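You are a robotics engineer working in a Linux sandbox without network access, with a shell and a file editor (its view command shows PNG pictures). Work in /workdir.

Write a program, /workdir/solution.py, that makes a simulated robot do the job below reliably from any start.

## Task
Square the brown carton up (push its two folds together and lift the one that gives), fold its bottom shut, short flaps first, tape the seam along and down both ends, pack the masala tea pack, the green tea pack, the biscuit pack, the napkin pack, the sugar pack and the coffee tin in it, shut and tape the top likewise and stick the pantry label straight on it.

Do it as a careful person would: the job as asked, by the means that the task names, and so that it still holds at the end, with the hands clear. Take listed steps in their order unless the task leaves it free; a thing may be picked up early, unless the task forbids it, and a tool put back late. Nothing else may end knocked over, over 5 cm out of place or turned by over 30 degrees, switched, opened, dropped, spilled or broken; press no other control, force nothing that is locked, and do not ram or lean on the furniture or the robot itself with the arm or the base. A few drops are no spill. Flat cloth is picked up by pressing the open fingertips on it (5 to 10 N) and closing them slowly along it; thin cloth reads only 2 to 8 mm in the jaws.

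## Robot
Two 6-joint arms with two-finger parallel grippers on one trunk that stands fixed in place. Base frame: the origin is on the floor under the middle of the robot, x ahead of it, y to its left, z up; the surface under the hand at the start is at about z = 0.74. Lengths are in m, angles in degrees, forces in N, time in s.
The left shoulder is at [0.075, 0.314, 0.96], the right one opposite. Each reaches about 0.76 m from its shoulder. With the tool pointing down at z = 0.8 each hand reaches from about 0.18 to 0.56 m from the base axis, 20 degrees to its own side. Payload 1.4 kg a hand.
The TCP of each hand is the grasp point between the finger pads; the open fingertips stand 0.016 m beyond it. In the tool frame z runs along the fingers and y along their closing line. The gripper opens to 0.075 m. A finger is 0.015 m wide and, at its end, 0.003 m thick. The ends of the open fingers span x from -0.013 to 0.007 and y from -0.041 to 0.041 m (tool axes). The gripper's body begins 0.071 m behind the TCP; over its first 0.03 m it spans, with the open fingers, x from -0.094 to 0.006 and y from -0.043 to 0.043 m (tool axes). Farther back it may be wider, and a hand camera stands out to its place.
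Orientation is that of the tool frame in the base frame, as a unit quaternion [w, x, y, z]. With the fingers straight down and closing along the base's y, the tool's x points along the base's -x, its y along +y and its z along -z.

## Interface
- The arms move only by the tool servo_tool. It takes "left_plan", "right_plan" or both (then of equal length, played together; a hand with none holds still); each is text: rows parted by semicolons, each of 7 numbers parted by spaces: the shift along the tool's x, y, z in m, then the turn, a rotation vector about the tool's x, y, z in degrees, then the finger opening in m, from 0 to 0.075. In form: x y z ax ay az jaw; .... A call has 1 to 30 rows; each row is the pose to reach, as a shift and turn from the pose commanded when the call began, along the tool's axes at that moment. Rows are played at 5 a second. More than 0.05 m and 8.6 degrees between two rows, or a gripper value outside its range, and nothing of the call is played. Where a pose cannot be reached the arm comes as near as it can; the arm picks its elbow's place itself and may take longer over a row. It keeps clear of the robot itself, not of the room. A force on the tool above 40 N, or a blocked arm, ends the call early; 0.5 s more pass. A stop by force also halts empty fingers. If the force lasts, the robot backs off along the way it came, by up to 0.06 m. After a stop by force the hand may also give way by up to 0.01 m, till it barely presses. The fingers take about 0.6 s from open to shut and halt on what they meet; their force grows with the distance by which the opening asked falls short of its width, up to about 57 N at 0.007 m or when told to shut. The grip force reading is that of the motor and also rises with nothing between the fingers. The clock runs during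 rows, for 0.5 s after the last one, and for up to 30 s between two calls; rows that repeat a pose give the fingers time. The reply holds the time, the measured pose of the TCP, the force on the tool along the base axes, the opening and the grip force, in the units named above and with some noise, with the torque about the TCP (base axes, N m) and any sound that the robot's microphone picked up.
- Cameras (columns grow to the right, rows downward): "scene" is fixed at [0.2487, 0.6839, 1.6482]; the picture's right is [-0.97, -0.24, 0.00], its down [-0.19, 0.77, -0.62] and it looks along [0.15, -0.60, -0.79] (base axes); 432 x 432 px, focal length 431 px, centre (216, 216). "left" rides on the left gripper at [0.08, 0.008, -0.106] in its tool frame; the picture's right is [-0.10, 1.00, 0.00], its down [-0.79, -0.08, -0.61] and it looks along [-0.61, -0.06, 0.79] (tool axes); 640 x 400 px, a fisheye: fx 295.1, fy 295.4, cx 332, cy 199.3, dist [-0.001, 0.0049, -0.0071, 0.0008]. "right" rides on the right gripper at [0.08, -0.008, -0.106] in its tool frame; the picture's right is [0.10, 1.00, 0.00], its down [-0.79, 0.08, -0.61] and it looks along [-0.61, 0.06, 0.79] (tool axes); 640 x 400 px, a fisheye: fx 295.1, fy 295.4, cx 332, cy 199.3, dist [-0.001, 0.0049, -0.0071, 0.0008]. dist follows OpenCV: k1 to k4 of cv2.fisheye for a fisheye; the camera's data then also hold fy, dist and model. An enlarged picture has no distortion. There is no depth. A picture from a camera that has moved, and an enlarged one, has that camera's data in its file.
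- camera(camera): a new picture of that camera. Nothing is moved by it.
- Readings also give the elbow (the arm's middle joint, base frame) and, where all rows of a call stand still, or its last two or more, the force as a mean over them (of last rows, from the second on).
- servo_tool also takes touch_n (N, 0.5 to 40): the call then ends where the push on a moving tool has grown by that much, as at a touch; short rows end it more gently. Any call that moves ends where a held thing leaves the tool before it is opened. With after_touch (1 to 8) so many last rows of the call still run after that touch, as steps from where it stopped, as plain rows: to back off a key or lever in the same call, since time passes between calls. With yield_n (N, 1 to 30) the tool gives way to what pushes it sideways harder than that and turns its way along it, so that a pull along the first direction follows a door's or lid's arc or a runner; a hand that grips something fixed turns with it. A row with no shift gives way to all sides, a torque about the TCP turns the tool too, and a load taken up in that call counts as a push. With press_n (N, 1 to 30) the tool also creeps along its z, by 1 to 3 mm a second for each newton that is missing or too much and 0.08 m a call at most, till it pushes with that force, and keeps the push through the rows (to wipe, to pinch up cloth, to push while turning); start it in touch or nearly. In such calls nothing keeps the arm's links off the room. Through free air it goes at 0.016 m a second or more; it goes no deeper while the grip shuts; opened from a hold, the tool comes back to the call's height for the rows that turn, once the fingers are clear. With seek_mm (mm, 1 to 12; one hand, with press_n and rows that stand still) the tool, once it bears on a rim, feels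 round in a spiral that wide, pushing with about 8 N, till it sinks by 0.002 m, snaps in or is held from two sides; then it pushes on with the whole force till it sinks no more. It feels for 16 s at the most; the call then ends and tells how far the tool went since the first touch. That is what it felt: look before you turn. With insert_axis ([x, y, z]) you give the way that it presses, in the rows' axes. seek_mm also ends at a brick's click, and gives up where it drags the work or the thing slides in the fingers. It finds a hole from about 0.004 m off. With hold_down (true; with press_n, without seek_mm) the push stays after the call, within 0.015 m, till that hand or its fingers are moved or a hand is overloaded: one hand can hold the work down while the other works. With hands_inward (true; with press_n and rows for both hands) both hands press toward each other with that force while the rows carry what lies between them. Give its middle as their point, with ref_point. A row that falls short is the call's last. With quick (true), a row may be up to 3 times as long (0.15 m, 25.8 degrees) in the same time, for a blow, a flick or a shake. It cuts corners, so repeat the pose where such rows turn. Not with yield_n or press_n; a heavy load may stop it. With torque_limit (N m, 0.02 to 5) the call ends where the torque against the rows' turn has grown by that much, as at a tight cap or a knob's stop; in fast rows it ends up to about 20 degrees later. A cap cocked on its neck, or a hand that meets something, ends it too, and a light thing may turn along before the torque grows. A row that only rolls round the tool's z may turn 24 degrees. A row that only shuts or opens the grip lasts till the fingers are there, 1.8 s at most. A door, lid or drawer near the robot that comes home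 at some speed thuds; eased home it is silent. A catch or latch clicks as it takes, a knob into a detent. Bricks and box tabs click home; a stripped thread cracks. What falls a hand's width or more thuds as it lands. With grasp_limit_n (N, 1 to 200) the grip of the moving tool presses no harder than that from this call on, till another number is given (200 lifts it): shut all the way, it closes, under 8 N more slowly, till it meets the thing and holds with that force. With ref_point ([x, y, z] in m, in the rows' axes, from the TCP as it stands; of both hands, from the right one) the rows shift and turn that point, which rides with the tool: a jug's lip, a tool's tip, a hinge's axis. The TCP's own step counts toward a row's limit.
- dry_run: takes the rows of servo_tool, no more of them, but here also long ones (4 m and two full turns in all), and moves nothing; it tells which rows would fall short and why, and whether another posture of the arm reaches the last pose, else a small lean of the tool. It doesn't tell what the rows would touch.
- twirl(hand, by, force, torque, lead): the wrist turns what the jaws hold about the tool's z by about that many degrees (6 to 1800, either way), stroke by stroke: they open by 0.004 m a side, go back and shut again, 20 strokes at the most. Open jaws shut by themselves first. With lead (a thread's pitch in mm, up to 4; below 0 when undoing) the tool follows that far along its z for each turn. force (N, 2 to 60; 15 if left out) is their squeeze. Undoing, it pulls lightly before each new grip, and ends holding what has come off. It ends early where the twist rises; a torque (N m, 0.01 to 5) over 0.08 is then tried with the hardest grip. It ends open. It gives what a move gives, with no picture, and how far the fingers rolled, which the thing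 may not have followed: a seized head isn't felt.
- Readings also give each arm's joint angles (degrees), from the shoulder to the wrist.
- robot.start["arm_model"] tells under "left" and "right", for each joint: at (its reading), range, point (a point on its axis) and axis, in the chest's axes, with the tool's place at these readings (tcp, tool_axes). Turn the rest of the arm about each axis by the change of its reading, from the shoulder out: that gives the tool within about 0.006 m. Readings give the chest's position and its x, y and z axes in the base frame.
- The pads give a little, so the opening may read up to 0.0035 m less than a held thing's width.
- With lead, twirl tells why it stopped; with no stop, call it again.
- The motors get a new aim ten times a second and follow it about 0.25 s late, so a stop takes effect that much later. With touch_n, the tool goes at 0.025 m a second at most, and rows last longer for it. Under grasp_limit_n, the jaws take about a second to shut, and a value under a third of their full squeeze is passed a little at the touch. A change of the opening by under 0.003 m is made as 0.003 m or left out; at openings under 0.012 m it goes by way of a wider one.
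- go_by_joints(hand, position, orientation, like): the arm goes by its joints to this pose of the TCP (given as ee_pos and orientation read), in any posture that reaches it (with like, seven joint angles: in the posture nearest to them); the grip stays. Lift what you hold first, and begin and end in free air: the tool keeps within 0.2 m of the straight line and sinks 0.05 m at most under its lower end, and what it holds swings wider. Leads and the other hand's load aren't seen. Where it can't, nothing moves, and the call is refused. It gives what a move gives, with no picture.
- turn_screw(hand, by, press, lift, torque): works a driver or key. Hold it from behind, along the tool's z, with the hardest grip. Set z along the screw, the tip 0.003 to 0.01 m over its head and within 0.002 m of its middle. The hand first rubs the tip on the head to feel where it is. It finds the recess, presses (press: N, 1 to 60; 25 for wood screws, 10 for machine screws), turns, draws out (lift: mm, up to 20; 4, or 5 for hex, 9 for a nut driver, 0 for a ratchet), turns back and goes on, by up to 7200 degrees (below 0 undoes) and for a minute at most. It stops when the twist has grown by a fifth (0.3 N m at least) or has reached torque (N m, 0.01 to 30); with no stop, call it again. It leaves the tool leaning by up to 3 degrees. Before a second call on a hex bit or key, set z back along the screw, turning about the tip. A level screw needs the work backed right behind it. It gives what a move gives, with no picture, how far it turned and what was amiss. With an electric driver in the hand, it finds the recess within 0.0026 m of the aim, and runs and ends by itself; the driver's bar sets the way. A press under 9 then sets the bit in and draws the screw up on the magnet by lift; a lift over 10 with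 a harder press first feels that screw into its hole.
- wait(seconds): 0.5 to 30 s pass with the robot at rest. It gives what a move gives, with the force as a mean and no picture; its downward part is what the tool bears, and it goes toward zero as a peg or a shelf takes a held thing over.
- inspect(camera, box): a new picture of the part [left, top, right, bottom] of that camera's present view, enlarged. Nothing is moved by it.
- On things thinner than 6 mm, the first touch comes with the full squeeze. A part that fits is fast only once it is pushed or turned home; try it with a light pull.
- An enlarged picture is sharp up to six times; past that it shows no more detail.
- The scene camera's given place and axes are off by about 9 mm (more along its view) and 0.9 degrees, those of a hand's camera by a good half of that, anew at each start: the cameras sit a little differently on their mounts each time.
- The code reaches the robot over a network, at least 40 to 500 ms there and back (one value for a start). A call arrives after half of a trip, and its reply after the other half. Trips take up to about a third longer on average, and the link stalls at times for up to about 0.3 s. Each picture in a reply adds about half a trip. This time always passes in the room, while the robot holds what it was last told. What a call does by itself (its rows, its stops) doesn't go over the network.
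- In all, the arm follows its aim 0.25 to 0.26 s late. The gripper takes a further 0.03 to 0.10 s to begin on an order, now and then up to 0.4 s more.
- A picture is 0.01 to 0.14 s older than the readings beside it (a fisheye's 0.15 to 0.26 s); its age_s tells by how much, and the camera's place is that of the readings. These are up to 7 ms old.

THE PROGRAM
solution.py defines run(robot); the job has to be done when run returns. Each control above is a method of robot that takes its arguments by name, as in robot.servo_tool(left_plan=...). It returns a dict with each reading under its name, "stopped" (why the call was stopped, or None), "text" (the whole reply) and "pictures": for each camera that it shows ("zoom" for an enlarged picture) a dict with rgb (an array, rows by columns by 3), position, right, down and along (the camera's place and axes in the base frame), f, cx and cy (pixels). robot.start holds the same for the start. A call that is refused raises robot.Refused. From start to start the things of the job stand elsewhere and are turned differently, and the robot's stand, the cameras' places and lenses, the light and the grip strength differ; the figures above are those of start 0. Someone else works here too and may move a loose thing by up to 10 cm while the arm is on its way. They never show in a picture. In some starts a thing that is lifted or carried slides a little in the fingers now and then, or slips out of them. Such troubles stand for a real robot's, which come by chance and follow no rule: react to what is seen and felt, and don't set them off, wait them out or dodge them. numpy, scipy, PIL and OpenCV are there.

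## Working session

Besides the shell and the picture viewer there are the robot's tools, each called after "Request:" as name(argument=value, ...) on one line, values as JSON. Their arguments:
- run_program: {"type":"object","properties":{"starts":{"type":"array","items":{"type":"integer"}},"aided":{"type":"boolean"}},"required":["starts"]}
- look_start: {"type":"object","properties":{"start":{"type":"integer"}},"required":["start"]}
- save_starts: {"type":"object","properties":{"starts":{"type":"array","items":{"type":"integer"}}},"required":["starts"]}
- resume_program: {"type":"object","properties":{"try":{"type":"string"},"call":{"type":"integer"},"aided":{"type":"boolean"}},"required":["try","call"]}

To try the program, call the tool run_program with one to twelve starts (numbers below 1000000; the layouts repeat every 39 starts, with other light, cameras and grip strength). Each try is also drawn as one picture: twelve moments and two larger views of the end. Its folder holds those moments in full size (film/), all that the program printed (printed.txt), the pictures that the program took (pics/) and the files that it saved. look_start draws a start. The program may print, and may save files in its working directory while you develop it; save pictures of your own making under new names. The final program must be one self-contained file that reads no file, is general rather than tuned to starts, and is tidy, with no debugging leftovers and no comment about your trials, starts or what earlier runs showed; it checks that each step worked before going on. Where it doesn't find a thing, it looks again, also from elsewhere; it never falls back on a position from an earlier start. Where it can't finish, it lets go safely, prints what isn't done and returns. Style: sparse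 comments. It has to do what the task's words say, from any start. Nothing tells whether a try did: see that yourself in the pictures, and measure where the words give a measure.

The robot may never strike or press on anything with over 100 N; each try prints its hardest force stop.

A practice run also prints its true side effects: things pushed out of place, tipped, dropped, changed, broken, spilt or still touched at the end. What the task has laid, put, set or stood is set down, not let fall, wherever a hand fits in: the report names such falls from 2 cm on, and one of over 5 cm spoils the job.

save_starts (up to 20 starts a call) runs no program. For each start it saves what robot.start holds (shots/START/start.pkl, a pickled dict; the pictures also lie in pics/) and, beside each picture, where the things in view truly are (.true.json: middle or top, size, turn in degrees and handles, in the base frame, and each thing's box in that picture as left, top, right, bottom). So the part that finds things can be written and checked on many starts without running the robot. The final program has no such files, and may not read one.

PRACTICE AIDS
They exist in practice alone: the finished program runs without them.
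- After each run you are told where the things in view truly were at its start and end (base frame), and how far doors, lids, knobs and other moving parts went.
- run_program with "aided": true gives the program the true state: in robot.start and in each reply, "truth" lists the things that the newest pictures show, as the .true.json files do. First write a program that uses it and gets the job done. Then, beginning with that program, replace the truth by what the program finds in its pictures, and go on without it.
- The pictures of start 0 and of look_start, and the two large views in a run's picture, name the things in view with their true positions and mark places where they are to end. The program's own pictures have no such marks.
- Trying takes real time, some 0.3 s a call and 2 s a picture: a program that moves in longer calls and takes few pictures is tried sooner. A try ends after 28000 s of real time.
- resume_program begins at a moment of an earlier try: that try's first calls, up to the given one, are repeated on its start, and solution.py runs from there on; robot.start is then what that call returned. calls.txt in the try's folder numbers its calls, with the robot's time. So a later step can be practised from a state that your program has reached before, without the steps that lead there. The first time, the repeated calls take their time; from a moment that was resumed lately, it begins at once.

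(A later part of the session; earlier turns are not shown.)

Request:
run_program(starts=[445,447,442,451,452,453], aided=true)

```text
start 445: the program ran to its end; ended at 2320 s after 1096 calls; force stops 0; side effects: none; picture: runs/126_start445/film.png
truly, at the start (base frame, m): brown carton middle [0.441, -0.103, 0.742], turned -68.0 degrees; masala tea pack middle [0.487, 0.119, 0.76], turned 18.0 degrees; brown carton inside top [0.399, -0.12, 0.828], turned -68.0 degrees; green tea pack middle [0.468, 0.336, 0.76], turned -132.0 degrees; biscuit pack middle [0.639, -0.062, 0.755], turned 135.0 degrees; napkin pack middle [0.35, 0.173, 0.753], turned -71.0 degrees; sugar pack middle [0.611, 0.214, 0.757], turned 65.0 degrees; coffee tin middle [0.612, 0.074, 0.76], turned -30.0 degrees; pantry label middle [0.71, -0.305, 0.815], turned -93.0 degrees; brown carton left bottom flap middle [0.342, -0.101, 0.749], turned to 0.0 degrees (shut 90.0, open 0.0); brown carton front bottom flap middle [0.354, -0.139, 0.742], turned to 0.0 degrees (shut 90.0, open 0.0); brown carton left wall middle [0.425, -0.066, 0.749], turned to 2.0 degrees (shut 90.0, open 0.0); brown carton left top flap middle [0.508, -0.032, 0.749], turned to 0.0 degrees (shut 90.0, open 0.0); brown carton back bottom flap middle [0.419, -0.296, 0.752], turned to 0.0 degrees (shut 90.0, open 0.0); brown carton front top flap middle [0.527, -0.068, 0.742], turned to 0.0 degrees (shut 90.0, open 0.0); brown carton back wall middle [0.505, -0.26, 0.752], turned to 178.0 degrees (shut 90.0, open 0.0)
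truly, at the end (base frame, m): brown carton middle [0.461, -0.024, 0.792], turned -87.0 degrees; pantry label middle [0.417, -0.042, 0.845], turned 5.0 degrees; red tape gun middle [0.471, -0.54, 0.769], turned 11.0 degrees; brown carton right wall middle [0.382, -0.156, 0.792], turned to 89.4 degrees (shut 90.0, open 0.0); brown carton right top flap middle [0.379, -0.113, 0.839], turned to 89.9 degrees (shut 90.0, open 0.0); parts board middle [0.343, 0.75, 0.757], turned -90.0 degrees; brown carton left wall middle [0.368, 0.097, 0.792], turned to 89.4 degrees (shut 90.0, open 0.0); cover plate middle [0.503, 0.745, 0.753], turned -90.0 degrees; brown carton right bottom flap middle [0.379, -0.113, 0.745], turned to 89.7 degrees (shut 90.0, open 0.0); brown carton left top flap middle [0.37, 0.054, 0.839], turned to 89.9 degrees (shut 90.0, open 0.0)
truly, parts that move: brown carton left bottom flap turns from 90 (shut) to 0 (open) degrees: 0 at the start, 0 to 150 on the way, 89.7 at the end; brown carton front bottom flap turns from 90 (shut) to 0 (open) degrees: 0 at the start, 0 to 90.3 on the way, 90 at the end; brown carton left wall turns from 90 (shut) to 0 (open) degrees: 2 at the start, 2 to 135 on the way, 89.4 at the end; brown carton left top flap turns from 90 (shut) to 0 (open) degrees: 0 at the start, 0 to 124.2 on the way, 89.9 at the end; brown carton back bottom flap turns from 90 (shut) to 0 (open) degrees: 0 at the start, -13.5 to 90.3 on the way, 90 at the end; brown carton front top flap turns from 90 (shut) to 0 (open) degrees: 0 at the start, -0.3 to 90.3 on the way, 90.2 at the end; brown carton back wall turns from 90 (shut) to 0 (open) degrees: 178 at the start, 45 to 178 on the way, 90.6 at the end; brown carton back top flap turns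 from 90 (shut) to 0 (open) degrees: 0 at the start, -9.2 to 90.3 on the way, 90 at the end
ok end

start 447: the program ran to its end; ended at 2250 s after 1040 calls; force stops 0; side effects: none; picture: runs/126_start447/film.png
truly, at the start (base frame, m): brown carton middle [0.341, -0.059, 0.742], turned -81.0 degrees; masala tea pack middle [0.209, 0.14, 0.76], turned 151.0 degrees; brown carton inside top [0.297, -0.065, 0.828], turned -81.0 degrees; green tea pack middle [0.517, 0.365, 0.76], turned 35.0 degrees; biscuit pack middle [0.452, 0.156, 0.755], turned -87.0 degrees; napkin pack middle [0.355, 0.223, 0.753], turned -99.0 degrees; sugar pack middle [0.528, 0.186, 0.757], turned 99.0 degrees; coffee tin middle [0.407, 0.392, 0.76], turned -115.0 degrees; pantry label middle [0.567, -0.218, 0.815], turned -118.0 degrees; brown carton left bottom flap middle [0.246, -0.033, 0.749], turned to 0.0 degrees (shut 90.0, open 0.0); brown carton front bottom flap middle [0.249, -0.073, 0.742], turned to 0.0 degrees (shut 90.0, open 0.0); brown carton left wall middle [0.335, -0.019, 0.749], turned to 2.0 degrees (shut 90.0, open 0.0); brown carton left top flap middle [0.424, -0.005, 0.749], turned to 0.0 degrees (shut 90.0, open 0.0); brown carton back bottom flap middle [0.274, -0.241, 0.752], turned to 0.0 degrees (shut 90.0, open 0.0); brown carton front top flap middle [0.434, -0.044, 0.742], turned to 0.0 degrees (shut 90.0, open 0.0); brown carton back wall middle [0.367, -0.226, 0.752], turned to 178.0 degrees (shut 90.0, open 0.0)
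truly, at the end (base frame, m): brown carton middle [0.457, 0.066, 0.792], turned -92.0 degrees; pantry label middle [0.33, 0.062, 0.845], turned -1.0 degrees; red tape gun middle [0.358, -0.453, 0.769], turned 5.0 degrees; brown carton left wall middle [0.375, 0.195, 0.792], turned to 89.4 degrees (shut 90.0, open 0.0); brown carton left top flap middle [0.374, 0.152, 0.839], turned to 89.8 degrees (shut 90.0, open 0.0); label feeder middle [0.59, -0.23, 0.777], turned -118.0 degrees; brown carton back top flap middle [0.327, 0.069, 0.843], turned to 90.1 degrees (shut 90.0, open 0.0); brown carton front top flap middle [0.414, 0.068, 0.843], turned to 90.1 degrees (shut 90.0, open 0.0); brown carton back wall middle [0.284, 0.07, 0.792], turned to 90.6 degrees (shut 90.0, open 0.0)
truly, parts that move: brown carton left bottom flap turns from 90 (shut) to 0 (open) degrees: 0 at the start, 0 to 150 on the way, 89.7 at the end; brown carton front bottom flap turns from 90 (shut) to 0 (open) degrees: 0 at the start, -0.2 to 90.3 on the way, 90 at the end; brown carton left wall turns from 90 (shut) to 0 (open) degrees: 2 at the start, 2 to 135 on the way, 89.4 at the end; brown carton left top flap turns from 90 (shut) to 0 (open) degrees: 0 at the start, 0 to 120.7 on the way, 89.8 at the end; brown carton back bottom flap turns from 90 (shut) to 0 (open) degrees: 0 at the start, -13.8 to 90.3 on the way, 90 at the end; brown carton front top flap turns from 90 (shut) to 0 (open) degrees: 0 at the start, 0 to 90.3 on the way, 90.1 at the end; brown carton back wall turns from 90 (shut) to 0 (open) degrees: 178 at the start, 45 to 178 on the way, 90.6 at the end; brown carton back top flap turns from 90 (shut) to 0 (open) degrees: 0 at the start, -9.8 to 90.3 on the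 way, 90.1 at the end
ok end

start 442: the program ran to its end; ended at 2424 s after 1135 calls; force stops 0; side effects: none; picture: runs/126_start442/film.png
truly, at the start (base frame, m): brown carton middle [0.455, -0.083, 0.742], turned -84.0 degrees; masala tea pack middle [0.703, 0.291, 0.76], turned -98.0 degrees; brown carton inside top [0.411, -0.088, 0.828], turned -84.0 degrees; green tea pack middle [0.383, 0.272, 0.76], turned 132.0 degrees; biscuit pack middle [0.489, 0.191, 0.755], turned -109.0 degrees; napkin pack middle [0.495, 0.34, 0.753], turned -121.0 degrees; sugar pack middle [0.613, 0.148, 0.757], turned 62.0 degrees; coffee tin middle [0.669, 0.035, 0.76], turned 151.0 degrees; pantry label middle [0.773, -0.291, 0.815], turned -87.0 degrees; brown carton left bottom flap middle [0.361, -0.053, 0.749], turned to 0.0 degrees (shut 90.0, open 0.0); brown carton front bottom flap middle [0.362, -0.093, 0.742], turned to 0.0 degrees (shut 90.0, open 0.0); brown carton left wall middle [0.45, -0.043, 0.749], turned to 2.0 degrees (shut 90.0, open 0.0); brown carton back bottom flap middle [0.381, -0.262, 0.752], turned to 0.0 degrees (shut 90.0, open 0.0); brown carton back wall middle [0.474, -0.251, 0.752], turned to 178.0 degrees (shut 90.0, open 0.0); brown carton right bottom flap middle [0.389, -0.301, 0.745], turned to -0.0 degrees (shut 90.0, open 0.0); brown carton left top flap middle [0.54, -0.033, 0.749], turned to 0.0 degrees (shut 90.0, open 0.0)
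truly, at the end (base frame, m): brown carton middle [0.503, -0.019, 0.792], turned -83.0 degrees; pantry label middle [0.464, -0.034, 0.845], turned 7.0 degrees; red tape gun middle [0.513, -0.474, 0.769], turned 28.0 degrees; brown carton right wall middle [0.433, -0.155, 0.792], turned to 90.7 degrees (shut 90.0, open 0.0); parts board middle [0.393, 0.75, 0.757], turned -90.0 degrees; brown carton right top flap middle [0.428, -0.112, 0.839], turned to 89.9 degrees (shut 90.0, open 0.0); brown carton left wall middle [0.401, 0.097, 0.792], turned to 90.7 degrees (shut 90.0, open 0.0)
truly, parts that move: brown carton left bottom flap turns from 90 (shut) to 0 (open) degrees: 0 at the start, 0 to 150.1 on the way, 89.7 at the end; brown carton front bottom flap turns from 90 (shut) to 0 (open) degrees: 0 at the start, 0 to 90.3 on the way, 90 at the end; brown carton left wall turns from 90 (shut) to 0 (open) degrees: 2 at the start, 2 to 135 on the way, 90.7 at the end; brown carton back bottom flap turns from 90 (shut) to 0 (open) degrees: 0 at the start, -13.4 to 90.3 on the way, 90 at the end; brown carton back wall turns from 90 (shut) to 0 (open) degrees: 178 at the start, 45 to 178 on the way, 89.3 at the end; brown carton right bottom flap turns from 90 (shut) to 0 (open) degrees: -0 at the start, -0 to 148.2 on the way, 89.7 at the end; brown carton left top flap turns from 90 (shut) to 0 (open) degrees: 0 at the start, 0 to 122.4 on the way, 89.9 at the end; brown carton back top flap turns from 90 (shut) to 0 (open) degrees: 0 at the start, -8.5 to 90.3 on the way, 89.9 at the end
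ok end

start 451: the program ran to its end; ended at 2257 s after 972 calls; force stops 0; side effects: none; picture: runs/126_start451/film.png
truly, at the start (base frame, m): masala tea pack middle [0.262, 0.278, 0.76], turned 20.0 degrees; brown carton inside top [0.37, 0.083, 0.828], turned -118.0 degrees; green tea pack middle [0.305, 0.399, 0.76], turned -102.0 degrees; biscuit pack middle [0.47, 0.269, 0.755], turned 77.0 degrees; napkin pack middle [0.578, 0.314, 0.753], turned 2.0 degrees; sugar pack middle [0.415, 0.375, 0.757], turned -99.0 degrees; coffee tin middle [0.554, 0.389, 0.76], turned 28.0 degrees; pantry label middle [0.66, -0.217, 0.815], turned -95.0 degrees; brown carton back bottom flap middle [0.248, -0.045, 0.752], turned to 0.0 degrees (shut 90.0, open 0.0); brown carton back wall middle [0.331, -0.088, 0.752], turned to 178.0 degrees (shut 90.0, open 0.0); brown carton front bottom flap middle [0.327, 0.106, 0.742], turned to 0.0 degrees (shut 90.0, open 0.0); brown carton back top flap middle [0.414, -0.132, 0.752], turned to 0.0 degrees (shut 90.0, open 0.0); brown carton left bottom flap middle [0.349, 0.139, 0.749], turned to 0.0 degrees (shut 90.0, open 0.0); brown carton left wall middle [0.429, 0.097, 0.749], turned to 2.0 degrees (shut 90.0, open 0.0); brown carton front top flap middle [0.493, 0.018, 0.742], turned to 0.0 degrees (shut 90.0, open 0.0); brown carton left top flap middle [0.508, 0.056, 0.749], turned to 0.0 degrees (shut 90.0, open 0.0)
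truly, at the end (base frame, m): brown carton middle [0.459, -0.021, 0.792], turned -85.0 degrees; pantry label middle [0.422, -0.034, 0.845], turned 5.0 degrees; red tape gun middle [0.424, -0.403, 0.769], turned -4.0 degrees; brown carton right wall middle [0.383, -0.155, 0.792], turned to 89.7 degrees (shut 90.0, open 0.0); brown carton right top flap middle [0.379, -0.112, 0.839], turned to 89.9 degrees (shut 90.0, open 0.0); brown carton left wall middle [0.362, 0.098, 0.792], turned to 89.7 degrees (shut 90.0, open 0.0); brown carton right bottom flap middle [0.379, -0.112, 0.745], turned to 89.7 degrees (shut 90.0, open 0.0); brown carton left top flap middle [0.366, 0.055, 0.839], turned to 89.9 degrees (shut 90.0, open 0.0)
truly, parts that move: brown carton back bottom flap turns from 90 (shut) to 0 (open) degrees: 0 at the start, -13.1 to 90.3 on the way, 90 at the end; brown carton back wall turns from 90 (shut) to 0 (open) degrees: 178 at the start, 45 to 178 on the way, 90.3 at the end; brown carton front bottom flap turns from 90 (shut) to 0 (open) degrees: 0 at the start, -1.6 to 90.3 on the way, 90 at the end; brown carton back top flap turns from 90 (shut) to 0 (open) degrees: 0 at the start, -10.5 to 90.3 on the way, 90 at the end; brown carton left bottom flap turns from 90 (shut) to 0 (open) degrees: 0 at the start, 0 to 149.8 on the way, 89.7 at the end; brown carton left wall turns from 90 (shut) to 0 (open) degrees: 2 at the start, 2 to 135 on the way, 89.7 at the end; brown carton front top flap turns from 90 (shut) to 0 (open) degrees: 0 at the start, -0.3 to 90.3 on the way, 90.2 at the end; brown carton left top flap turns from 90 (shut) to 0 (open) degrees: 0 at the start, 0 to 124.6 on the way, 89.9 at the end
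ok end

start 452: the program ran to its end; ended at 2403 s after 1037 calls; force stops 0; side effects: none; picture: runs/126_start452/film.png
truly, at the start (base frame, m): brown carton middle [0.483, -0.02, 0.742], turned -90.0 degrees; masala tea pack middle [0.346, 0.197, 0.76], turned 155.0 degrees; brown carton inside top [0.438, -0.02, 0.828], turned -90.0 degrees; green tea pack middle [0.371, 0.332, 0.76], turned 99.0 degrees; biscuit pack middle [0.624, 0.366, 0.755], turned 90.0 degrees; napkin pack middle [0.485, 0.316, 0.753], turned 85.0 degrees; sugar pack middle [0.689, 0.019, 0.757], turned -178.0 degrees; coffee tin middle [0.692, 0.127, 0.76], turned -135.0 degrees; pantry label middle [0.733, -0.245, 0.815], turned -90.0 degrees; brown carton left bottom flap middle [0.393, 0.02, 0.749], turned to 0.0 degrees (shut 90.0, open 0.0); brown carton left wall middle [0.483, 0.02, 0.749], turned to 2.0 degrees (shut 90.0, open 0.0); brown carton front bottom flap middle [0.389, -0.02, 0.742], turned to 0.0 degrees (shut 90.0, open 0.0); brown carton back bottom flap middle [0.389, -0.19, 0.752], turned to 0.0 degrees (shut 90.0, open 0.0); brown carton right bottom flap middle [0.393, -0.23, 0.745], turned to -0.0 degrees (shut 90.0, open 0.0); brown carton left top flap middle [0.573, 0.02, 0.749], turned to 0.0 degrees (shut 90.0, open 0.0); brown carton back wall middle [0.483, -0.19, 0.752], turned to 178.0 degrees (shut 90.0, open 0.0)
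truly, at the end (base frame, m): brown carton middle [0.496, -0.022, 0.792], turned -85.0 degrees; pantry label middle [0.454, -0.042, 0.845], turned 6.0 degrees; red tape gun middle [0.502, -0.455, 0.769], turned 8.0 degrees; brown carton right wall middle [0.422, -0.157, 0.792], turned to 89.6 degrees (shut 90.0, open 0.0); brown carton right top flap middle [0.418, -0.114, 0.839], turned to 89.9 degrees (shut 90.0, open 0.0); fuse carrier middle [0.393, 0.8, 0.765], turned 180.0 degrees; parts board middle [0.393, 0.8, 0.757], turned -90.0 degrees; brown carton left wall middle [0.398, 0.095, 0.792], turned to 89.6 degrees (shut 90.0, open 0.0); brown carton right bottom flap middle [0.418, -0.114, 0.745], turned to 89.7 degrees (shut 90.0, open 0.0)
truly, parts that move: brown carton left bottom flap turns from 90 (shut) to 0 (open) degrees: 0 at the start, 0 to 149.8 on the way, 89.7 at the end; brown carton left wall turns from 90 (shut) to 0 (open) degrees: 2 at the start, 2 to 104.2 on the way, 89.6 at the end; brown carton front bottom flap turns from 90 (shut) to 0 (open) degrees: 0 at the start, 0 to 90.3 on the way, 90 at the end; brown carton back bottom flap turns from 90 (shut) to 0 (open) degrees: 0 at the start, -14.2 to 90.3 on the way, 90 at the end; brown carton right bottom flap turns from 90 (shut) to 0 (open) degrees: -0 at the start, -0 to 145.9 on the way, 89.7 at the end; brown carton left top flap turns from 90 (shut) to 0 (open) degrees: 0 at the start, 0 to 124.8 on the way, 89.9 at the end; brown carton back wall turns from 90 (shut) to 0 (open) degrees: 178 at the start, 45 to 178 on the way, 90.4 at the end; brown carton right wall turns from 90 (shut) to 0 (open) degrees: 2 at the start, 2 to 135 on the way, 89.6 at the end
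ok end

start 453: the program ran to its end; ended at 2270 s after 1062 calls; force stops 0; side effects: none; picture: runs/126_start453/film.png
truly, at the start (base frame, m): brown carton middle [0.343, -0.019, 0.742], turned -72.0 degrees; masala tea pack middle [0.524, 0.109, 0.76], turned 108.0 degrees; brown carton inside top [0.301, -0.033, 0.828], turned -72.0 degrees; green tea pack middle [0.384, 0.315, 0.76], turned 129.0 degrees; biscuit pack middle [0.606, -0.008, 0.755], turned -105.0 degrees; napkin pack middle [0.601, 0.271, 0.753], turned -141.0 degrees; sugar pack middle [0.379, 0.2, 0.757], turned -163.0 degrees; coffee tin middle [0.475, 0.213, 0.76], turned -48.0 degrees; pantry label middle [0.663, -0.251, 0.815], turned -84.0 degrees; brown carton front bottom flap middle [0.254, -0.048, 0.742], turned to 0.0 degrees (shut 90.0, open 0.0); brown carton left wall middle [0.331, 0.019, 0.749], turned to 2.0 degrees (shut 90.0, open 0.0); brown carton left bottom flap middle [0.245, -0.008, 0.749], turned to 0.0 degrees (shut 90.0, open 0.0); brown carton back wall middle [0.395, -0.181, 0.752], turned to 178.0 degrees (shut 90.0, open 0.0); brown carton back bottom flap middle [0.305, -0.21, 0.752], turned to 0.0 degrees (shut 90.0, open 0.0); brown carton front top flap middle [0.433, 0.009, 0.742], turned to 0.0 degrees (shut 90.0, open 0.0); brown carton right bottom flap middle [0.321, -0.247, 0.745], turned to -0.0 degrees (shut 90.0, open 0.0)
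truly, at the end (base frame, m): brown carton middle [0.439, -0.024, 0.792], turned -85.0 degrees; pantry label middle [0.395, -0.037, 0.845], turned 7.0 degrees; red tape gun middle [0.502, -0.465, 0.769], turned 29.0 degrees; brown carton right wall middle [0.363, -0.158, 0.792], turned to 89.6 degrees (shut 90.0, open 0.0); brown carton right top flap middle [0.36, -0.115, 0.839], turned to 89.9 degrees (shut 90.0, open 0.0); brown carton left wall middle [0.341, 0.095, 0.792], turned to 89.6 degrees (shut 90.0, open 0.0); brown carton right bottom flap middle [0.36, -0.115, 0.745], turned to 89.7 degrees (shut 90.0, open 0.0); brown carton left top flap middle [0.345, 0.052, 0.839], turned to 89.9 degrees (shut 90.0, open 0.0)
truly, parts that move: brown carton front bottom flap turns from 90 (shut) to 0 (open) degrees: 0 at the start, 0 to 90.3 on the way, 90 at the end; brown carton left wall turns from 90 (shut) to 0 (open) degrees: 2 at the start, 2 to 135 on the way, 89.6 at the end; brown carton left bottom flap turns from 90 (shut) to 0 (open) degrees: 0 at the start, 0 to 149.1 on the way, 89.7 at the end; brown carton back wall turns from 90 (shut) to 0 (open) degrees: 178 at the start, 45 to 178 on the way, 90.4 at the end; brown carton back bottom flap turns from 90 (shut) to 0 (open) degrees: 0 at the start, -12.3 to 90.3 on the way, 90 at the end; brown carton front top flap turns from 90 (shut) to 0 (open) degrees: 0 at the start, -0.2 to 90.3 on the way, 90.2 at the end; brown carton right bottom flap turns from 90 (shut) to 0 (open) degrees: -0 at the start, -0 to 146.4 on the way, 89.7 at the end; brown carton left top flap turns from 90 (shut) to 0 (open) degrees: 0 at the start, 0 to 126.2 on the way, 89.9 at the end
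ok end
```

```bash
cd /workdir; for s in 445 447 442 451 452 453; do echo "== $s"; grep -i "trying\|blocked\|left the tool\|look_for\|force\|label plan\|^stuck" runs/126_start$s/log.txt | cut -c1-150 | head -12; done; cp final_v4.py solution.py; python3 tools/lint.py
```

```text
== 445
STOP c618 ['pack_good', 'w', 'pick'] stopped in row 4 (left hand): the held thing left the tool; the commanded pose is now the measured one [[4, 20, 1
label plan 0 (25, 0, 1) 1 0
stuck [0.039, -0.0144, 0.0018] x[-0.04, 1.0, 0.0] z[0.0, 0.0, 1.0] 0.8942822
== 447
STOP c142 ['carry', 'w', 'put'] stopped in row 1 (left hand): the held thing left the tool; the commanded pose is now the measured one [[-9, 19, 134, 
look_for masala tea pack 0.9712144 0.7842792
label plan -20 (48, 0, -1) -1 0.1
stuck [-0.0416, -0.0096, 0.0018] x[-0.01, 1.0, 0.0] z[0.0, 0.0, 1.0] 0.82558596
== 442
label plan -2 (32, 0, 1) 1 0
stuck [0.0434, -0.0109, 0.0018] x[-0.01, 1.0, 0.0] z[0.0, 0.0, 1.0] 0.8595096
== 451
label plan 0 (25, 0, 1) 1 0
stuck [0.0492, -0.0098, 0.0018] x[0.01, 1.0, 0.0] z[0.0, 0.0, 1.0] 0.87549424
== 452
label plan 0 (25, 0, 1) 1 0
stuck [0.041, -0.0158, 0.0018] x[-0.02, 1.0, 0.0] z[0.0, 0.0, 1.0] 0.88959646
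== 453
label plan 0 (25, 0, 1) 1 0
stuck [0.0432, -0.0097, 0.0018] x[-0.01, 1.0, 0.0] z[0.0, 0.0, 1.0] 0.8862173
unused run
undefined set()
long []
```

Request:
run_program(starts=[454,455,456,457,458,459,460,461])

```text
start 454: the program ran to its end; ended at 2481 s after 1135 calls; force stops 0; side effects: none; picture: runs/127_start454/film.png
truly, at the start (base frame, m): brown carton middle [0.43, -0.049, 0.742], turned -92.0 degrees; masala tea pack middle [0.633, 0.135, 0.76], turned -105.0 degrees; brown carton inside top [0.386, -0.047, 0.828], turned -92.0 degrees; green tea pack middle [0.397, 0.197, 0.76], turned -13.0 degrees; biscuit pack middle [0.683, -0.046, 0.755], turned -68.0 degrees; napkin pack middle [0.546, 0.241, 0.753], turned 29.0 degrees; sugar pack middle [0.642, -0.208, 0.757], turned -35.0 degrees; coffee tin middle [0.579, 0.331, 0.76], turned 168.0 degrees; pantry label middle [0.766, -0.301, 0.815], turned -93.0 degrees; brown carton front bottom flap middle [0.337, -0.046, 0.742], turned to 0.0 degrees (shut 90.0, open 0.0); brown carton left bottom flap middle [0.342, -0.006, 0.749], turned to 0.0 degrees (shut 90.0, open 0.0); brown carton back bottom flap middle [0.331, -0.216, 0.752], turned to 0.0 degrees (shut 90.0, open 0.0); brown carton left wall middle [0.432, -0.009, 0.749], turned to 2.0 degrees (shut 90.0, open 0.0); brown carton back wall middle [0.424, -0.219, 0.752], turned to 178.0 degrees (shut 90.0, open 0.0); brown carton right bottom flap middle [0.333, -0.256, 0.745], turned to -0.0 degrees (shut 90.0, open 0.0); brown carton right wall middle [0.423, -0.259, 0.745], turned to 2.0 degrees (shut 90.0, open 0.0)
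truly, at the end (base frame, m): brown carton middle [0.484, -0.028, 0.792], turned -86.0 degrees; pantry label middle [0.445, -0.037, 0.845], turned 4.0 degrees; red tape gun middle [0.531, -0.557, 0.769], turned 22.0 degrees; fuse carrier middle [0.393, 0.75, 0.765], turned 180.0 degrees; brown carton right wall middle [0.406, -0.161, 0.792], turned to 89.6 degrees (shut 90.0, open 0.0); parts board middle [0.393, 0.75, 0.757], turned -90.0 degrees; brown carton right top flap middle [0.403, -0.118, 0.839], turned to 90.0 degrees (shut 90.0, open 0.0); brown carton left wall middle [0.389, 0.092, 0.792], turned to 89.6 degrees (shut 90.0, open 0.0); brown carton right bottom flap middle [0.403, -0.118, 0.745], turned to 89.7 degrees (shut 90.0, open 0.0)
truly, parts that move: brown carton front bottom flap turns from 90 (shut) to 0 (open) degrees: 0 at the start, 0 to 90.3 on the way, 90 at the end; brown carton left bottom flap turns from 90 (shut) to 0 (open) degrees: 0 at the start, 0 to 148.2 on the way, 89.7 at the end; brown carton back bottom flap turns from 90 (shut) to 0 (open) degrees: 0 at the start, -13.5 to 90.3 on the way, 90 at the end; brown carton left wall turns from 90 (shut) to 0 (open) degrees: 2 at the start, 2 to 104.3 on the way, 89.6 at the end; brown carton back wall turns from 90 (shut) to 0 (open) degrees: 178 at the start, 45 to 178 on the way, 90.4 at the end; brown carton right bottom flap turns from 90 (shut) to 0 (open) degrees: -0 at the start, -0 to 148.3 on the way, 89.7 at the end; brown carton right wall turns from 90 (shut) to 0 (open) degrees: 2 at the start, 2 to 135 on the way, 89.6 at the end; brown carton right top flap turns from 90 (shut) to 0 (open) degrees: -0 at the start, -0 to 140.9 on the way, 90 at the end
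The carton is packed, taped and labelled.

start 455: the program ran to its end; ended at 2470 s after 1130 calls; force stops 0; side effects: none; picture: runs/127_start455/film.png
truly, at the start (base frame, m): brown carton middle [0.424, -0.087, 0.742], turned -91.0 degrees; masala tea pack middle [0.293, 0.08, 0.76], turned 8.0 degrees; brown carton inside top [0.38, -0.086, 0.828], turned -91.0 degrees; green tea pack middle [0.352, 0.306, 0.76], turned 34.0 degrees; biscuit pack middle [0.395, 0.134, 0.755], turned -73.0 degrees; napkin pack middle [0.507, 0.179, 0.753], turned -116.0 degrees; sugar pack middle [0.606, -0.123, 0.757], turned -158.0 degrees; coffee tin middle [0.288, 0.172, 0.76], turned 135.0 degrees; pantry label middle [0.734, -0.294, 0.815], turned -113.0 degrees; brown carton right bottom flap middle [0.33, -0.295, 0.745], turned to -0.0 degrees (shut 90.0, open 0.0); brown carton back bottom flap middle [0.327, -0.255, 0.752], turned to 0.0 degrees (shut 90.0, open 0.0); brown carton left bottom flap middle [0.335, -0.045, 0.749], turned to 0.0 degrees (shut 90.0, open 0.0); brown carton back wall middle [0.421, -0.257, 0.752], turned to 178.0 degrees (shut 90.0, open 0.0); red tape gun middle [0.51, -0.56, 0.769], turned 0.0 degrees; brown carton left wall middle [0.425, -0.047, 0.749], turned to 2.0 degrees (shut 90.0, open 0.0); brown carton front bottom flap middle [0.33, -0.085, 0.742], turned to 0.0 degrees (shut 90.0, open 0.0)
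truly, at the end (base frame, m): brown carton middle [0.441, -0.03, 0.792], turned -87.0 degrees; pantry label middle [0.402, -0.051, 0.845], turned 4.0 degrees; red tape gun middle [0.512, -0.564, 0.769], turned 0.0 degrees; brown carton right wall middle [0.361, -0.163, 0.792], turned to 89.5 degrees (shut 90.0, open 0.0); brown carton right top flap middle [0.359, -0.12, 0.839], turned to 89.9 degrees (shut 90.0, open 0.0); brown carton left wall middle [0.346, 0.09, 0.792], turned to 89.5 degrees (shut 90.0, open 0.0); brown carton right bottom flap middle [0.359, -0.12, 0.745], turned to 89.7 degrees (shut 90.0, open 0.0); brown carton left top flap middle [0.349, 0.047, 0.839], turned to 89.9 degrees (shut 90.0, open 0.0)
truly, parts that move: brown carton right bottom flap turns from 90 (shut) to 0 (open) degrees: -0 at the start, -0 to 147 on the way, 89.7 at the end; brown carton back bottom flap turns from 90 (shut) to 0 (open) degrees: 0 at the start, -13 to 90.3 on the way, 90 at the end; brown carton left bottom flap turns from 90 (shut) to 0 (open) degrees: 0 at the start, 0 to 149.3 on the way, 89.7 at the end; brown carton back wall turns from 90 (shut) to 0 (open) degrees: 178 at the start, 45 to 178 on the way, 90.5 at the end; brown carton left wall turns from 90 (shut) to 0 (open) degrees: 2 at the start, 2 to 135 on the way, 89.5 at the end; brown carton front bottom flap turns from 90 (shut) to 0 (open) degrees: 0 at the start, 0 to 90.3 on the way, 90 at the end; brown carton back top flap turns from 90 (shut) to 0 (open) degrees: 0 at the start, -10.4 to 90.3 on the way, 90 at the end; brown carton left top flap turns from 90 (shut) to 0 (open) degrees: 0 at the start, -0.9 to 126.1 on the way, 89.9 at the end
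The carton is packed, taped and labelled.

start 456: the program ran to its end; ended at 2459 s after 1019 calls; force stops 0; side effects: none; picture: runs/127_start456/film.png
truly, at the start (base frame, m): masala tea pack middle [0.284, 0.033, 0.76], turned -26.0 degrees; brown carton inside top [0.431, -0.15, 0.828], turned -94.0 degrees; green tea pack middle [0.392, 0.208, 0.76], turned -29.0 degrees; biscuit pack middle [0.456, 0.101, 0.755], turned -44.0 degrees; napkin pack middle [0.248, 0.184, 0.753], turned 71.0 degrees; sugar pack middle [0.604, 0.049, 0.757], turned 107.0 degrees; coffee tin middle [0.509, 0.277, 0.76], turned -135.0 degrees; pantry label middle [0.739, -0.308, 0.815], turned -92.0 degrees; brown carton left bottom flap middle [0.389, -0.107, 0.749], turned to 0.0 degrees (shut 90.0, open 0.0); brown carton front bottom flap middle [0.382, -0.147, 0.742], turned to 0.0 degrees (shut 90.0, open 0.0); brown carton back bottom flap middle [0.371, -0.316, 0.752], turned to 0.0 degrees (shut 90.0, open 0.0); brown carton left wall middle [0.479, -0.113, 0.749], turned to 2.0 degrees (shut 90.0, open 0.0); brown carton right bottom flap middle [0.372, -0.357, 0.745], turned to -0.0 degrees (shut 90.0, open 0.0); brown carton back wall middle [0.464, -0.323, 0.752], turned to 178.0 degrees (shut 90.0, open 0.0); brown carton right wall middle [0.462, -0.363, 0.745], turned to 2.0 degrees (shut 90.0, open 0.0); brown carton left top flap middle [0.568, -0.119, 0.749], turned to 0.0 degrees (shut 90.0, open 0.0)
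truly, at the end (base frame, m): brown carton middle [0.439, -0.021, 0.792], turned -86.0 degrees; pantry label middle [0.39, -0.033, 0.845], turned 6.0 degrees; fuse carrier middle [0.293, 0.7, 0.765], turned 180.0 degrees; parts board middle [0.293, 0.7, 0.757], turned -90.0 degrees; red tape gun middle [0.508, -0.585, 0.769], turned -1.0 degrees; brown carton right wall middle [0.362, -0.155, 0.792], turned to 89.1 degrees (shut 90.0, open 0.0); cover plate middle [0.453, 0.695, 0.753], turned -90.0 degrees; brown carton right top flap middle [0.358, -0.112, 0.839], turned to 89.9 degrees (shut 90.0, open 0.0); brown carton left wall middle [0.343, 0.098, 0.792], turned to 89.1 degrees (shut 90.0, open 0.0); brown carton right bottom flap middle [0.358, -0.112, 0.745], turned to 89.7 degrees (shut 90.0, open 0.0); brown carton left top flap middle [0.347, 0.055, 0.839], turned to 89.9 degrees (shut 90.0, open 0.0)
truly, parts that move: brown carton left bottom flap turns from 90 (shut) to 0 (open) degrees: 0 at the start, 0 to 150 on the way, 89.7 at the end; brown carton front bottom flap turns from 90 (shut) to 0 (open) degrees: 0 at the start, -0.5 to 90.3 on the way, 90 at the end; brown carton back bottom flap turns from 90 (shut) to 0 (open) degrees: 0 at the start, -12.5 to 90.3 on the way, 90 at the end; brown carton left wall turns from 90 (shut) to 0 (open) degrees: 2 at the start, 2 to 105.9 on the way, 89.1 at the end; brown carton right bottom flap turns from 90 (shut) to 0 (open) degrees: -0 at the start, -0 to 147.9 on the way, 89.7 at the end; brown carton back wall turns from 90 (shut) to 0 (open) degrees: 178 at the start, 45 to 178 on the way, 90.9 at the end; brown carton right wall turns from 90 (shut) to 0 (open) degrees: 2 at the start, 2 to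 135 on the way, 89.1 at the end; brown carton left top flap turns from 90 (shut) to 0 (open) degrees: 0 at the start, 0 to 121.9 on the way, 89.9 at the end
The carton is packed, taped and labelled.

start 457: the program ran to its end; ended at 2559 s after 1020 calls; force stops 0; side effects: none; picture: runs/127_start457/film.png
truly, at the start (base frame, m): brown carton middle [0.459, -0.084, 0.742], turned -99.0 degrees; masala tea pack middle [0.351, 0.195, 0.76], turned -179.0 degrees; brown carton inside top [0.415, -0.077, 0.828], turned -99.0 degrees; green tea pack middle [0.386, 0.36, 0.76], turned 93.0 degrees; biscuit pack middle [0.297, 0.331, 0.755], turned 33.0 degrees; napkin pack middle [0.55, 0.241, 0.753], turned 97.0 degrees; sugar pack middle [0.601, 0.129, 0.757], turned 179.0 degrees; coffee tin middle [0.326, 0.107, 0.76], turned 50.0 degrees; pantry label middle [0.677, -0.263, 0.815], turned -124.0 degrees; brown carton front bottom flap middle [0.366, -0.07, 0.742], turned to 0.0 degrees (shut 90.0, open 0.0); brown carton back bottom flap middle [0.34, -0.237, 0.752], turned to 0.0 degrees (shut 90.0, open 0.0); brown carton left bottom flap middle [0.376, -0.031, 0.749], turned to 0.0 degrees (shut 90.0, open 0.0); brown carton back wall middle [0.432, -0.252, 0.752], turned to 178.0 degrees (shut 90.0, open 0.0); brown carton left wall middle [0.465, -0.045, 0.749], turned to 2.0 degrees (shut 90.0, open 0.0); brown carton front top flap middle [0.552, -0.099, 0.742], turned to 0.0 degrees (shut 90.0, open 0.0); brown carton left top flap middle [0.554, -0.059, 0.749], turned to 0.0 degrees (shut 90.0, open 0.0)
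truly, at the end (base frame, m): brown carton middle [0.447, -0.029, 0.792], turned -87.0 degrees; pantry label middle [0.404, -0.045, 0.845], turned 3.0 degrees; red tape gun middle [0.543, -0.522, 0.769], turned 17.0 degrees; brown carton right wall middle [0.367, -0.161, 0.792], turned to 89.3 degrees (shut 90.0, open 0.0); brown carton right top flap middle [0.364, -0.117, 0.839], turned to 89.9 degrees (shut 90.0, open 0.0); brown carton left wall middle [0.355, 0.093, 0.792], turned to 89.3 degrees (shut 90.0, open 0.0); brown carton right bottom flap middle [0.364, -0.117, 0.745], turned to 89.7 degrees (shut 90.0, open 0.0); brown carton left top flap middle [0.357, 0.05, 0.839], turned to 89.9 degrees (shut 90.0, open 0.0)
truly, parts that move: brown carton front bottom flap turns from 90 (shut) to 0 (open) degrees: 0 at the start, 0 to 90.3 on the way, 90 at the end; brown carton back bottom flap turns from 90 (shut) to 0 (open) degrees: 0 at the start, -12.7 to 90.3 on the way, 90 at the end; brown carton left bottom flap turns from 90 (shut) to 0 (open) degrees: 0 at the start, 0 to 149.1 on the way, 89.7 at the end; brown carton back wall turns from 90 (shut) to 0 (open) degrees: 178 at the start, 45 to 178 on the way, 90.7 at the end; brown carton left wall turns from 90 (shut) to 0 (open) degrees: 2 at the start, 2 to 135 on the way, 89.3 at the end; brown carton front top flap turns from 90 (shut) to 0 (open) degrees: 0 at the start, 0 to 90.3 on the way, 90.2 at the end; brown carton left top flap turns from 90 (shut) to 0 (open) degrees: 0 at the start, 0 to 121.6 on the way, 89.9 at the end; brown carton back top flap turns from 90 (shut) to 0 (open) degrees: 0 at the start, -10.1 to 90.3 on the way, 89.9 at the end
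The carton is packed, taped and labelled.

start 458: the program ran to its end; ended at 3111 s after 1363 calls; force stops 0; side effects: none; picture: runs/127_start458/film.png
truly, at the start (base frame, m): brown carton middle [0.347, -0.096, 0.742], turned -83.0 degrees; masala tea pack middle [0.314, 0.106, 0.76], turned 92.0 degrees; brown carton inside top [0.303, -0.101, 0.828], turned -83.0 degrees; green tea pack middle [0.288, 0.219, 0.76], turned -120.0 degrees; biscuit pack middle [0.604, -0.139, 0.755], turned 102.0 degrees; napkin pack middle [0.408, 0.18, 0.753], turned 0.0 degrees; sugar pack middle [0.505, 0.168, 0.757], turned -103.0 degrees; coffee tin middle [0.61, 0.04, 0.76], turned -60.0 degrees; pantry label middle [0.633, -0.345, 0.815], turned -90.0 degrees; brown carton back wall middle [0.367, -0.265, 0.752], turned to 178.0 degrees (shut 90.0, open 0.0); brown carton left wall middle [0.343, -0.056, 0.749], turned to 2.0 degrees (shut 90.0, open 0.0); brown carton back bottom flap middle [0.274, -0.276, 0.752], turned to 0.0 degrees (shut 90.0, open 0.0); brown carton left bottom flap middle [0.253, -0.067, 0.749], turned to 0.0 degrees (shut 90.0, open 0.0); brown carton left top flap middle [0.432, -0.045, 0.749], turned to 0.0 degrees (shut 90.0, open 0.0); brown carton back top flap middle [0.461, -0.254, 0.752], turned to 0.0 degrees (shut 90.0, open 0.0); brown carton front bottom flap middle [0.254, -0.107, 0.742], turned to 0.0 degrees (shut 90.0, open 0.0)
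truly, at the end (base frame, m): brown carton middle [0.449, -0.025, 0.792], turned -87.0 degrees; pantry label middle [0.401, -0.034, 0.845], turned 3.0 degrees; red tape gun middle [0.404, -0.55, 0.769], turned 9.0 degrees; brown carton right wall middle [0.368, -0.155, 0.792], turned to 90.6 degrees (shut 90.0, open 0.0); brown carton right top flap middle [0.367, -0.112, 0.839], turned to 89.9 degrees (shut 90.0, open 0.0); brown carton left wall middle [0.355, 0.099, 0.792], turned to 90.6 degrees (shut 90.0, open 0.0); label feeder middle [0.659, -0.345, 0.777], turned -90.0 degrees; brown carton right bottom flap middle [0.367, -0.112, 0.745], turned to 89.7 degrees (shut 90.0, open 0.0); brown carton left top flap middle [0.357, 0.055, 0.839], turned to 89.9 degrees (shut 90.0, open 0.0)
truly, parts that move: brown carton back wall turns from 90 (shut) to 0 (open) degrees: 178 at the start, 45 to 178 on the way, 89.4 at the end; brown carton left wall turns from 90 (shut) to 0 (open) degrees: 2 at the start, 2 to 135 on the way, 90.6 at the end; brown carton back bottom flap turns from 90 (shut) to 0 (open) degrees: 0 at the start, -14.4 to 90.3 on the way, 90 at the end; brown carton left bottom flap turns from 90 (shut) to 0 (open) degrees: 0 at the start, 0 to 149.4 on the way, 89.7 at the end; brown carton left top flap turns from 90 (shut) to 0 (open) degrees: 0 at the start, 0 to 121.2 on the way, 89.9 at the end; brown carton back top flap turns from 90 (shut) to 0 (open) degrees: 0 at the start, -8.6 to 90.3 on the way, 89.8 at the end; brown carton front bottom flap turns from 90 (shut) to 0 (open) degrees: 0 at the start, 0 to 90.3 on the way, 90 at the end; brown carton front top flap turns from 90 (shut) to 0 (open) degrees: 0 at the start, 0 to 90.3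 on the way, 90.2 at the end
The carton is packed, taped and labelled.

start 459: the program ran to its end; ended at 2467 s after 1171 calls; force stops 0; side effects: none; picture: runs/127_start459/film.png
truly, at the start (base frame, m): brown carton middle [0.441, -0.059, 0.742], turned -91.0 degrees; masala tea pack middle [0.586, 0.258, 0.76], turned 46.0 degrees; brown carton inside top [0.396, -0.058, 0.828], turned -91.0 degrees; green tea pack middle [0.363, 0.173, 0.76], turned 46.0 degrees; biscuit pack middle [0.545, 0.166, 0.755], turned 174.0 degrees; napkin pack middle [0.65, 0.047, 0.753], turned 94.0 degrees; sugar pack middle [0.633, -0.135, 0.757], turned -76.0 degrees; coffee tin middle [0.455, 0.141, 0.76], turned 175.0 degrees; pantry label middle [0.725, -0.297, 0.815], turned -94.0 degrees; brown carton right bottom flap middle [0.347, -0.267, 0.745], turned to -0.0 degrees (shut 90.0, open 0.0); brown carton back bottom flap middle [0.344, -0.227, 0.752], turned to 0.0 degrees (shut 90.0, open 0.0); fuse carrier middle [0.343, 0.75, 0.765], turned 180.0 degrees; parts board middle [0.343, 0.75, 0.757], turned -90.0 degrees; brown carton back wall middle [0.438, -0.229, 0.752], turned to 178.0 degrees (shut 90.0, open 0.0); red tape gun middle [0.582, -0.474, 0.769], turned 13.0 degrees; brown carton back top flap middle [0.532, -0.23, 0.752], turned to 0.0 degrees (shut 90.0, open 0.0)
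truly, at the end (base frame, m): brown carton middle [0.498, -0.023, 0.792], turned -84.0 degrees; pantry label middle [0.455, -0.039, 0.845], turned 5.0 degrees; brown carton right wall middle [0.425, -0.16, 0.792], turned to 89.5 degrees (shut 90.0, open 0.0); parts board middle [0.343, 0.75, 0.757], turned -90.0 degrees; red tape gun middle [0.585, -0.476, 0.769], turned 15.0 degrees; brown carton right top flap middle [0.42, -0.117, 0.839], turned to 90.0 degrees (shut 90.0, open 0.0); cover plate middle [0.503, 0.745, 0.753], turned -90.0 degrees; brown carton left wall middle [0.397, 0.093, 0.792], turned to 89.5 degrees (shut 90.0, open 0.0); brown carton right bottom flap middle [0.42, -0.117, 0.745], turned to 89.7 degrees (shut 90.0, open 0.0)
truly, parts that move: brown carton right bottom flap turns from 90 (shut) to 0 (open) degrees: -0 at the start, -0 to 147 on the way, 89.7 at the end; brown carton back bottom flap turns from 90 (shut) to 0 (open) degrees: 0 at the start, -14.7 to 90.3 on the way, 90 at the end; brown carton back wall turns from 90 (shut) to 0 (open) degrees: 178 at the start, 45 to 178 on the way, 90.5 at the end; brown carton back top flap turns from 90 (shut) to 0 (open) degrees: 0 at the start, -9.2 to 90.3 on the way, 89.7 at the end; brown carton left bottom flap turns from 90 (shut) to 0 (open) degrees: 0 at the start, 0 to 148.1 on the way, 89.7 at the end; brown carton front bottom flap turns from 90 (shut) to 0 (open) degrees: 0 at the start, -3.3 to 90.3 on the way, 90 at the end; brown carton left wall turns from 90 (shut) to 0 (open) degrees: 2 at the start, 2 to 135 on the way, 89.5 at the end; brown carton left top flap turns from 90 (shut) to 0 (open) degrees: 0 at the start, 0 to 123.2 on the way, 90 at the end
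The carton is packed, taped and labelled.

start 460: the program ran to its end; ended at 2482 s after 1097 calls; force stops 0; side effects: none; picture: runs/127_start460/film.png
truly, at the start (base frame, m): brown carton middle [0.392, -0.094, 0.742], turned -77.0 degrees; masala tea pack middle [0.553, 0.2, 0.76], turned -38.0 degrees; brown carton inside top [0.349, -0.104, 0.828], turned -77.0 degrees; green tea pack middle [0.379, 0.141, 0.76], turned -179.0 degrees; biscuit pack middle [0.406, 0.357, 0.755], turned 144.0 degrees; napkin pack middle [0.691, 0.325, 0.753], turned 59.0 degrees; sugar pack middle [0.688, 0.161, 0.757], turned 96.0 degrees; coffee tin middle [0.629, 0.003, 0.76], turned 104.0 degrees; pantry label middle [0.811, -0.294, 0.815], turned -97.0 degrees; brown carton front bottom flap middle [0.301, -0.115, 0.742], turned to 0.0 degrees (shut 90.0, open 0.0); brown carton left bottom flap middle [0.295, -0.075, 0.749], turned to 0.0 degrees (shut 90.0, open 0.0); brown carton back bottom flap middle [0.339, -0.28, 0.752], turned to 0.0 degrees (shut 90.0, open 0.0); brown carton left wall middle [0.383, -0.055, 0.749], turned to 2.0 degrees (shut 90.0, open 0.0); brown carton back wall middle [0.43, -0.259, 0.752], turned to 178.0 degrees (shut 90.0, open 0.0); brown carton left top flap middle [0.471, -0.034, 0.749], turned to 0.0 degrees (shut 90.0, open 0.0); brown carton front top flap middle [0.483, -0.072, 0.742], turned to 0.0 degrees (shut 90.0, open 0.0)
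truly, at the end (base frame, m): brown carton middle [0.495, -0.018, 0.792], turned -85.0 degrees; pantry label middle [0.456, -0.037, 0.845], turned 5.0 degrees; red tape gun middle [0.583, -0.492, 0.769], turned -4.0 degrees; brown carton right wall middle [0.42, -0.153, 0.792], turned to 89.5 degrees (shut 90.0, open 0.0); brown carton right top flap middle [0.416, -0.11, 0.839], turned to 89.9 degrees (shut 90.0, open 0.0); brown carton left wall middle [0.397, 0.1, 0.792], turned to 89.5 degrees (shut 90.0, open 0.0); brown carton right bottom flap middle [0.416, -0.11, 0.745], turned to 89.7 degrees (shut 90.0, open 0.0); brown carton left top flap middle [0.401, 0.057, 0.839], turned to 89.9 degrees (shut 90.0, open 0.0)
truly, parts that move: brown carton front bottom flap turns from 90 (shut) to 0 (open) degrees: 0 at the start, 0 to 90.3 on the way, 90 at the end; brown carton left bottom flap turns from 90 (shut) to 0 (open) degrees: 0 at the start, 0 to 148.9 on the way, 89.7 at the end; brown carton back bottom flap turns from 90 (shut) to 0 (open) degrees: 0 at the start, -13.8 to 90.3 on the way, 90 at the end; brown carton left wall turns from 90 (shut) to 0 (open) degrees: 2 at the start, 2 to 135 on the way, 89.5 at the end; brown carton back wall turns from 90 (shut) to 0 (open) degrees: 178 at the start, 45 to 178 on the way, 90.5 at the end; brown carton left top flap turns from 90 (shut) to 0 (open) degrees: 0 at the start, 0 to 122.7 on the way, 89.9 at the end; brown carton front top flap turns from 90 (shut) to 0 (open) degrees: 0 at the start, 0 to 90.3 on the way, 90.2 at the end; brown carton back top flap turns from 90 (shut) to 0 (open) degrees: 0 at the start, -9.5 to 90.3 on the way, 90 at the end
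The carton is packed, taped and labelled.

start 461: the program ran to its end; ended at 2496 s after 1115 calls; force stops 0; side effects: none; picture: runs/127_start461/film.png
truly, at the start (base frame, m): brown carton middle [0.426, -0.127, 0.742], turned -69.0 degrees; masala tea pack middle [0.44, 0.113, 0.76], turned -137.0 degrees; brown carton inside top [0.384, -0.143, 0.828], turned -69.0 degrees; green tea pack middle [0.648, 0.138, 0.76], turned -138.0 degrees; biscuit pack middle [0.628, 0.017, 0.755], turned -176.0 degrees; napkin pack middle [0.315, 0.148, 0.753], turned -45.0 degrees; sugar pack middle [0.538, 0.135, 0.757], turned 82.0 degrees; coffee tin middle [0.414, 0.211, 0.76], turned 128.0 degrees; pantry label middle [0.693, -0.435, 0.815], turned -113.0 degrees; brown carton front bottom flap middle [0.338, -0.161, 0.742], turned to 0.0 degrees (shut 90.0, open 0.0); brown carton left bottom flap middle [0.327, -0.122, 0.749], turned to 0.0 degrees (shut 90.0, open 0.0); brown carton back bottom flap middle [0.4, -0.319, 0.752], turned to 0.0 degrees (shut 90.0, open 0.0); brown carton left wall middle [0.411, -0.089, 0.749], turned to 2.0 degrees (shut 90.0, open 0.0); brown carton back wall middle [0.487, -0.285, 0.752], turned to 178.0 degrees (shut 90.0, open 0.0); brown carton right bottom flap middle [0.418, -0.355, 0.745], turned to -0.0 degrees (shut 90.0, open 0.0); brown carton front top flap middle [0.513, -0.093, 0.742], turned to 0.0 degrees (shut 90.0, open 0.0)
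truly, at the end (base frame, m): brown carton middle [0.461, -0.026, 0.792], turned -87.0 degrees; pantry label middle [0.421, -0.037, 0.845], turned 5.0 degrees; red tape gun middle [0.451, -0.663, 0.769], turned 28.0 degrees; cover plate middle [0.503, 0.645, 0.753], turned -90.0 degrees; brown carton right wall middle [0.382, -0.158, 0.792], turned to 89.5 degrees (shut 90.0, open 0.0); brown carton right top flap middle [0.379, -0.115, 0.839], turned to 89.9 degrees (shut 90.0, open 0.0); brown carton left wall middle [0.367, 0.095, 0.792], turned to 89.5 degrees (shut 90.0, open 0.0); brown carton right bottom flap middle [0.379, -0.115, 0.745], turned to 89.7 degrees (shut 90.0, open 0.0); brown carton left top flap middle [0.37, 0.052, 0.839], turned to 89.9 degrees (shut 90.0, open 0.0)
truly, parts that move: brown carton front bottom flap turns from 90 (shut) to 0 (open) degrees: 0 at the start, 0 to 90.3 on the way, 90 at the end; brown carton left bottom flap turns from 90 (shut) to 0 (open) degrees: 0 at the start, 0 to 147.6 on the way, 89.7 at the end; brown carton back bottom flap turns from 90 (shut) to 0 (open) degrees: 0 at the start, -14.4 to 90.3 on the way, 90 at the end; brown carton left wall turns from 90 (shut) to 0 (open) degrees: 2 at the start, 2 to 135 on the way, 89.5 at the end; brown carton back wall turns from 90 (shut) to 0 (open) degrees: 178 at the start, 45 to 178 on the way, 90.5 at the end; brown carton right bottom flap turns from 90 (shut) to 0 (open) degrees: -0 at the start, -0 to 145.4 on the way, 89.7 at the end; brown carton front top flap turns from 90 (shut) to 0 (open) degrees: 0 at the start, -0.3 to 90.3 on the way, 90.2 at the end; brown carton left top flap turns from 90 (shut) to 0 (open) degrees: 0 at the start, 0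 to 123.9 on the way, 89.9 at the end
The carton is packed, taped and labelled.
```

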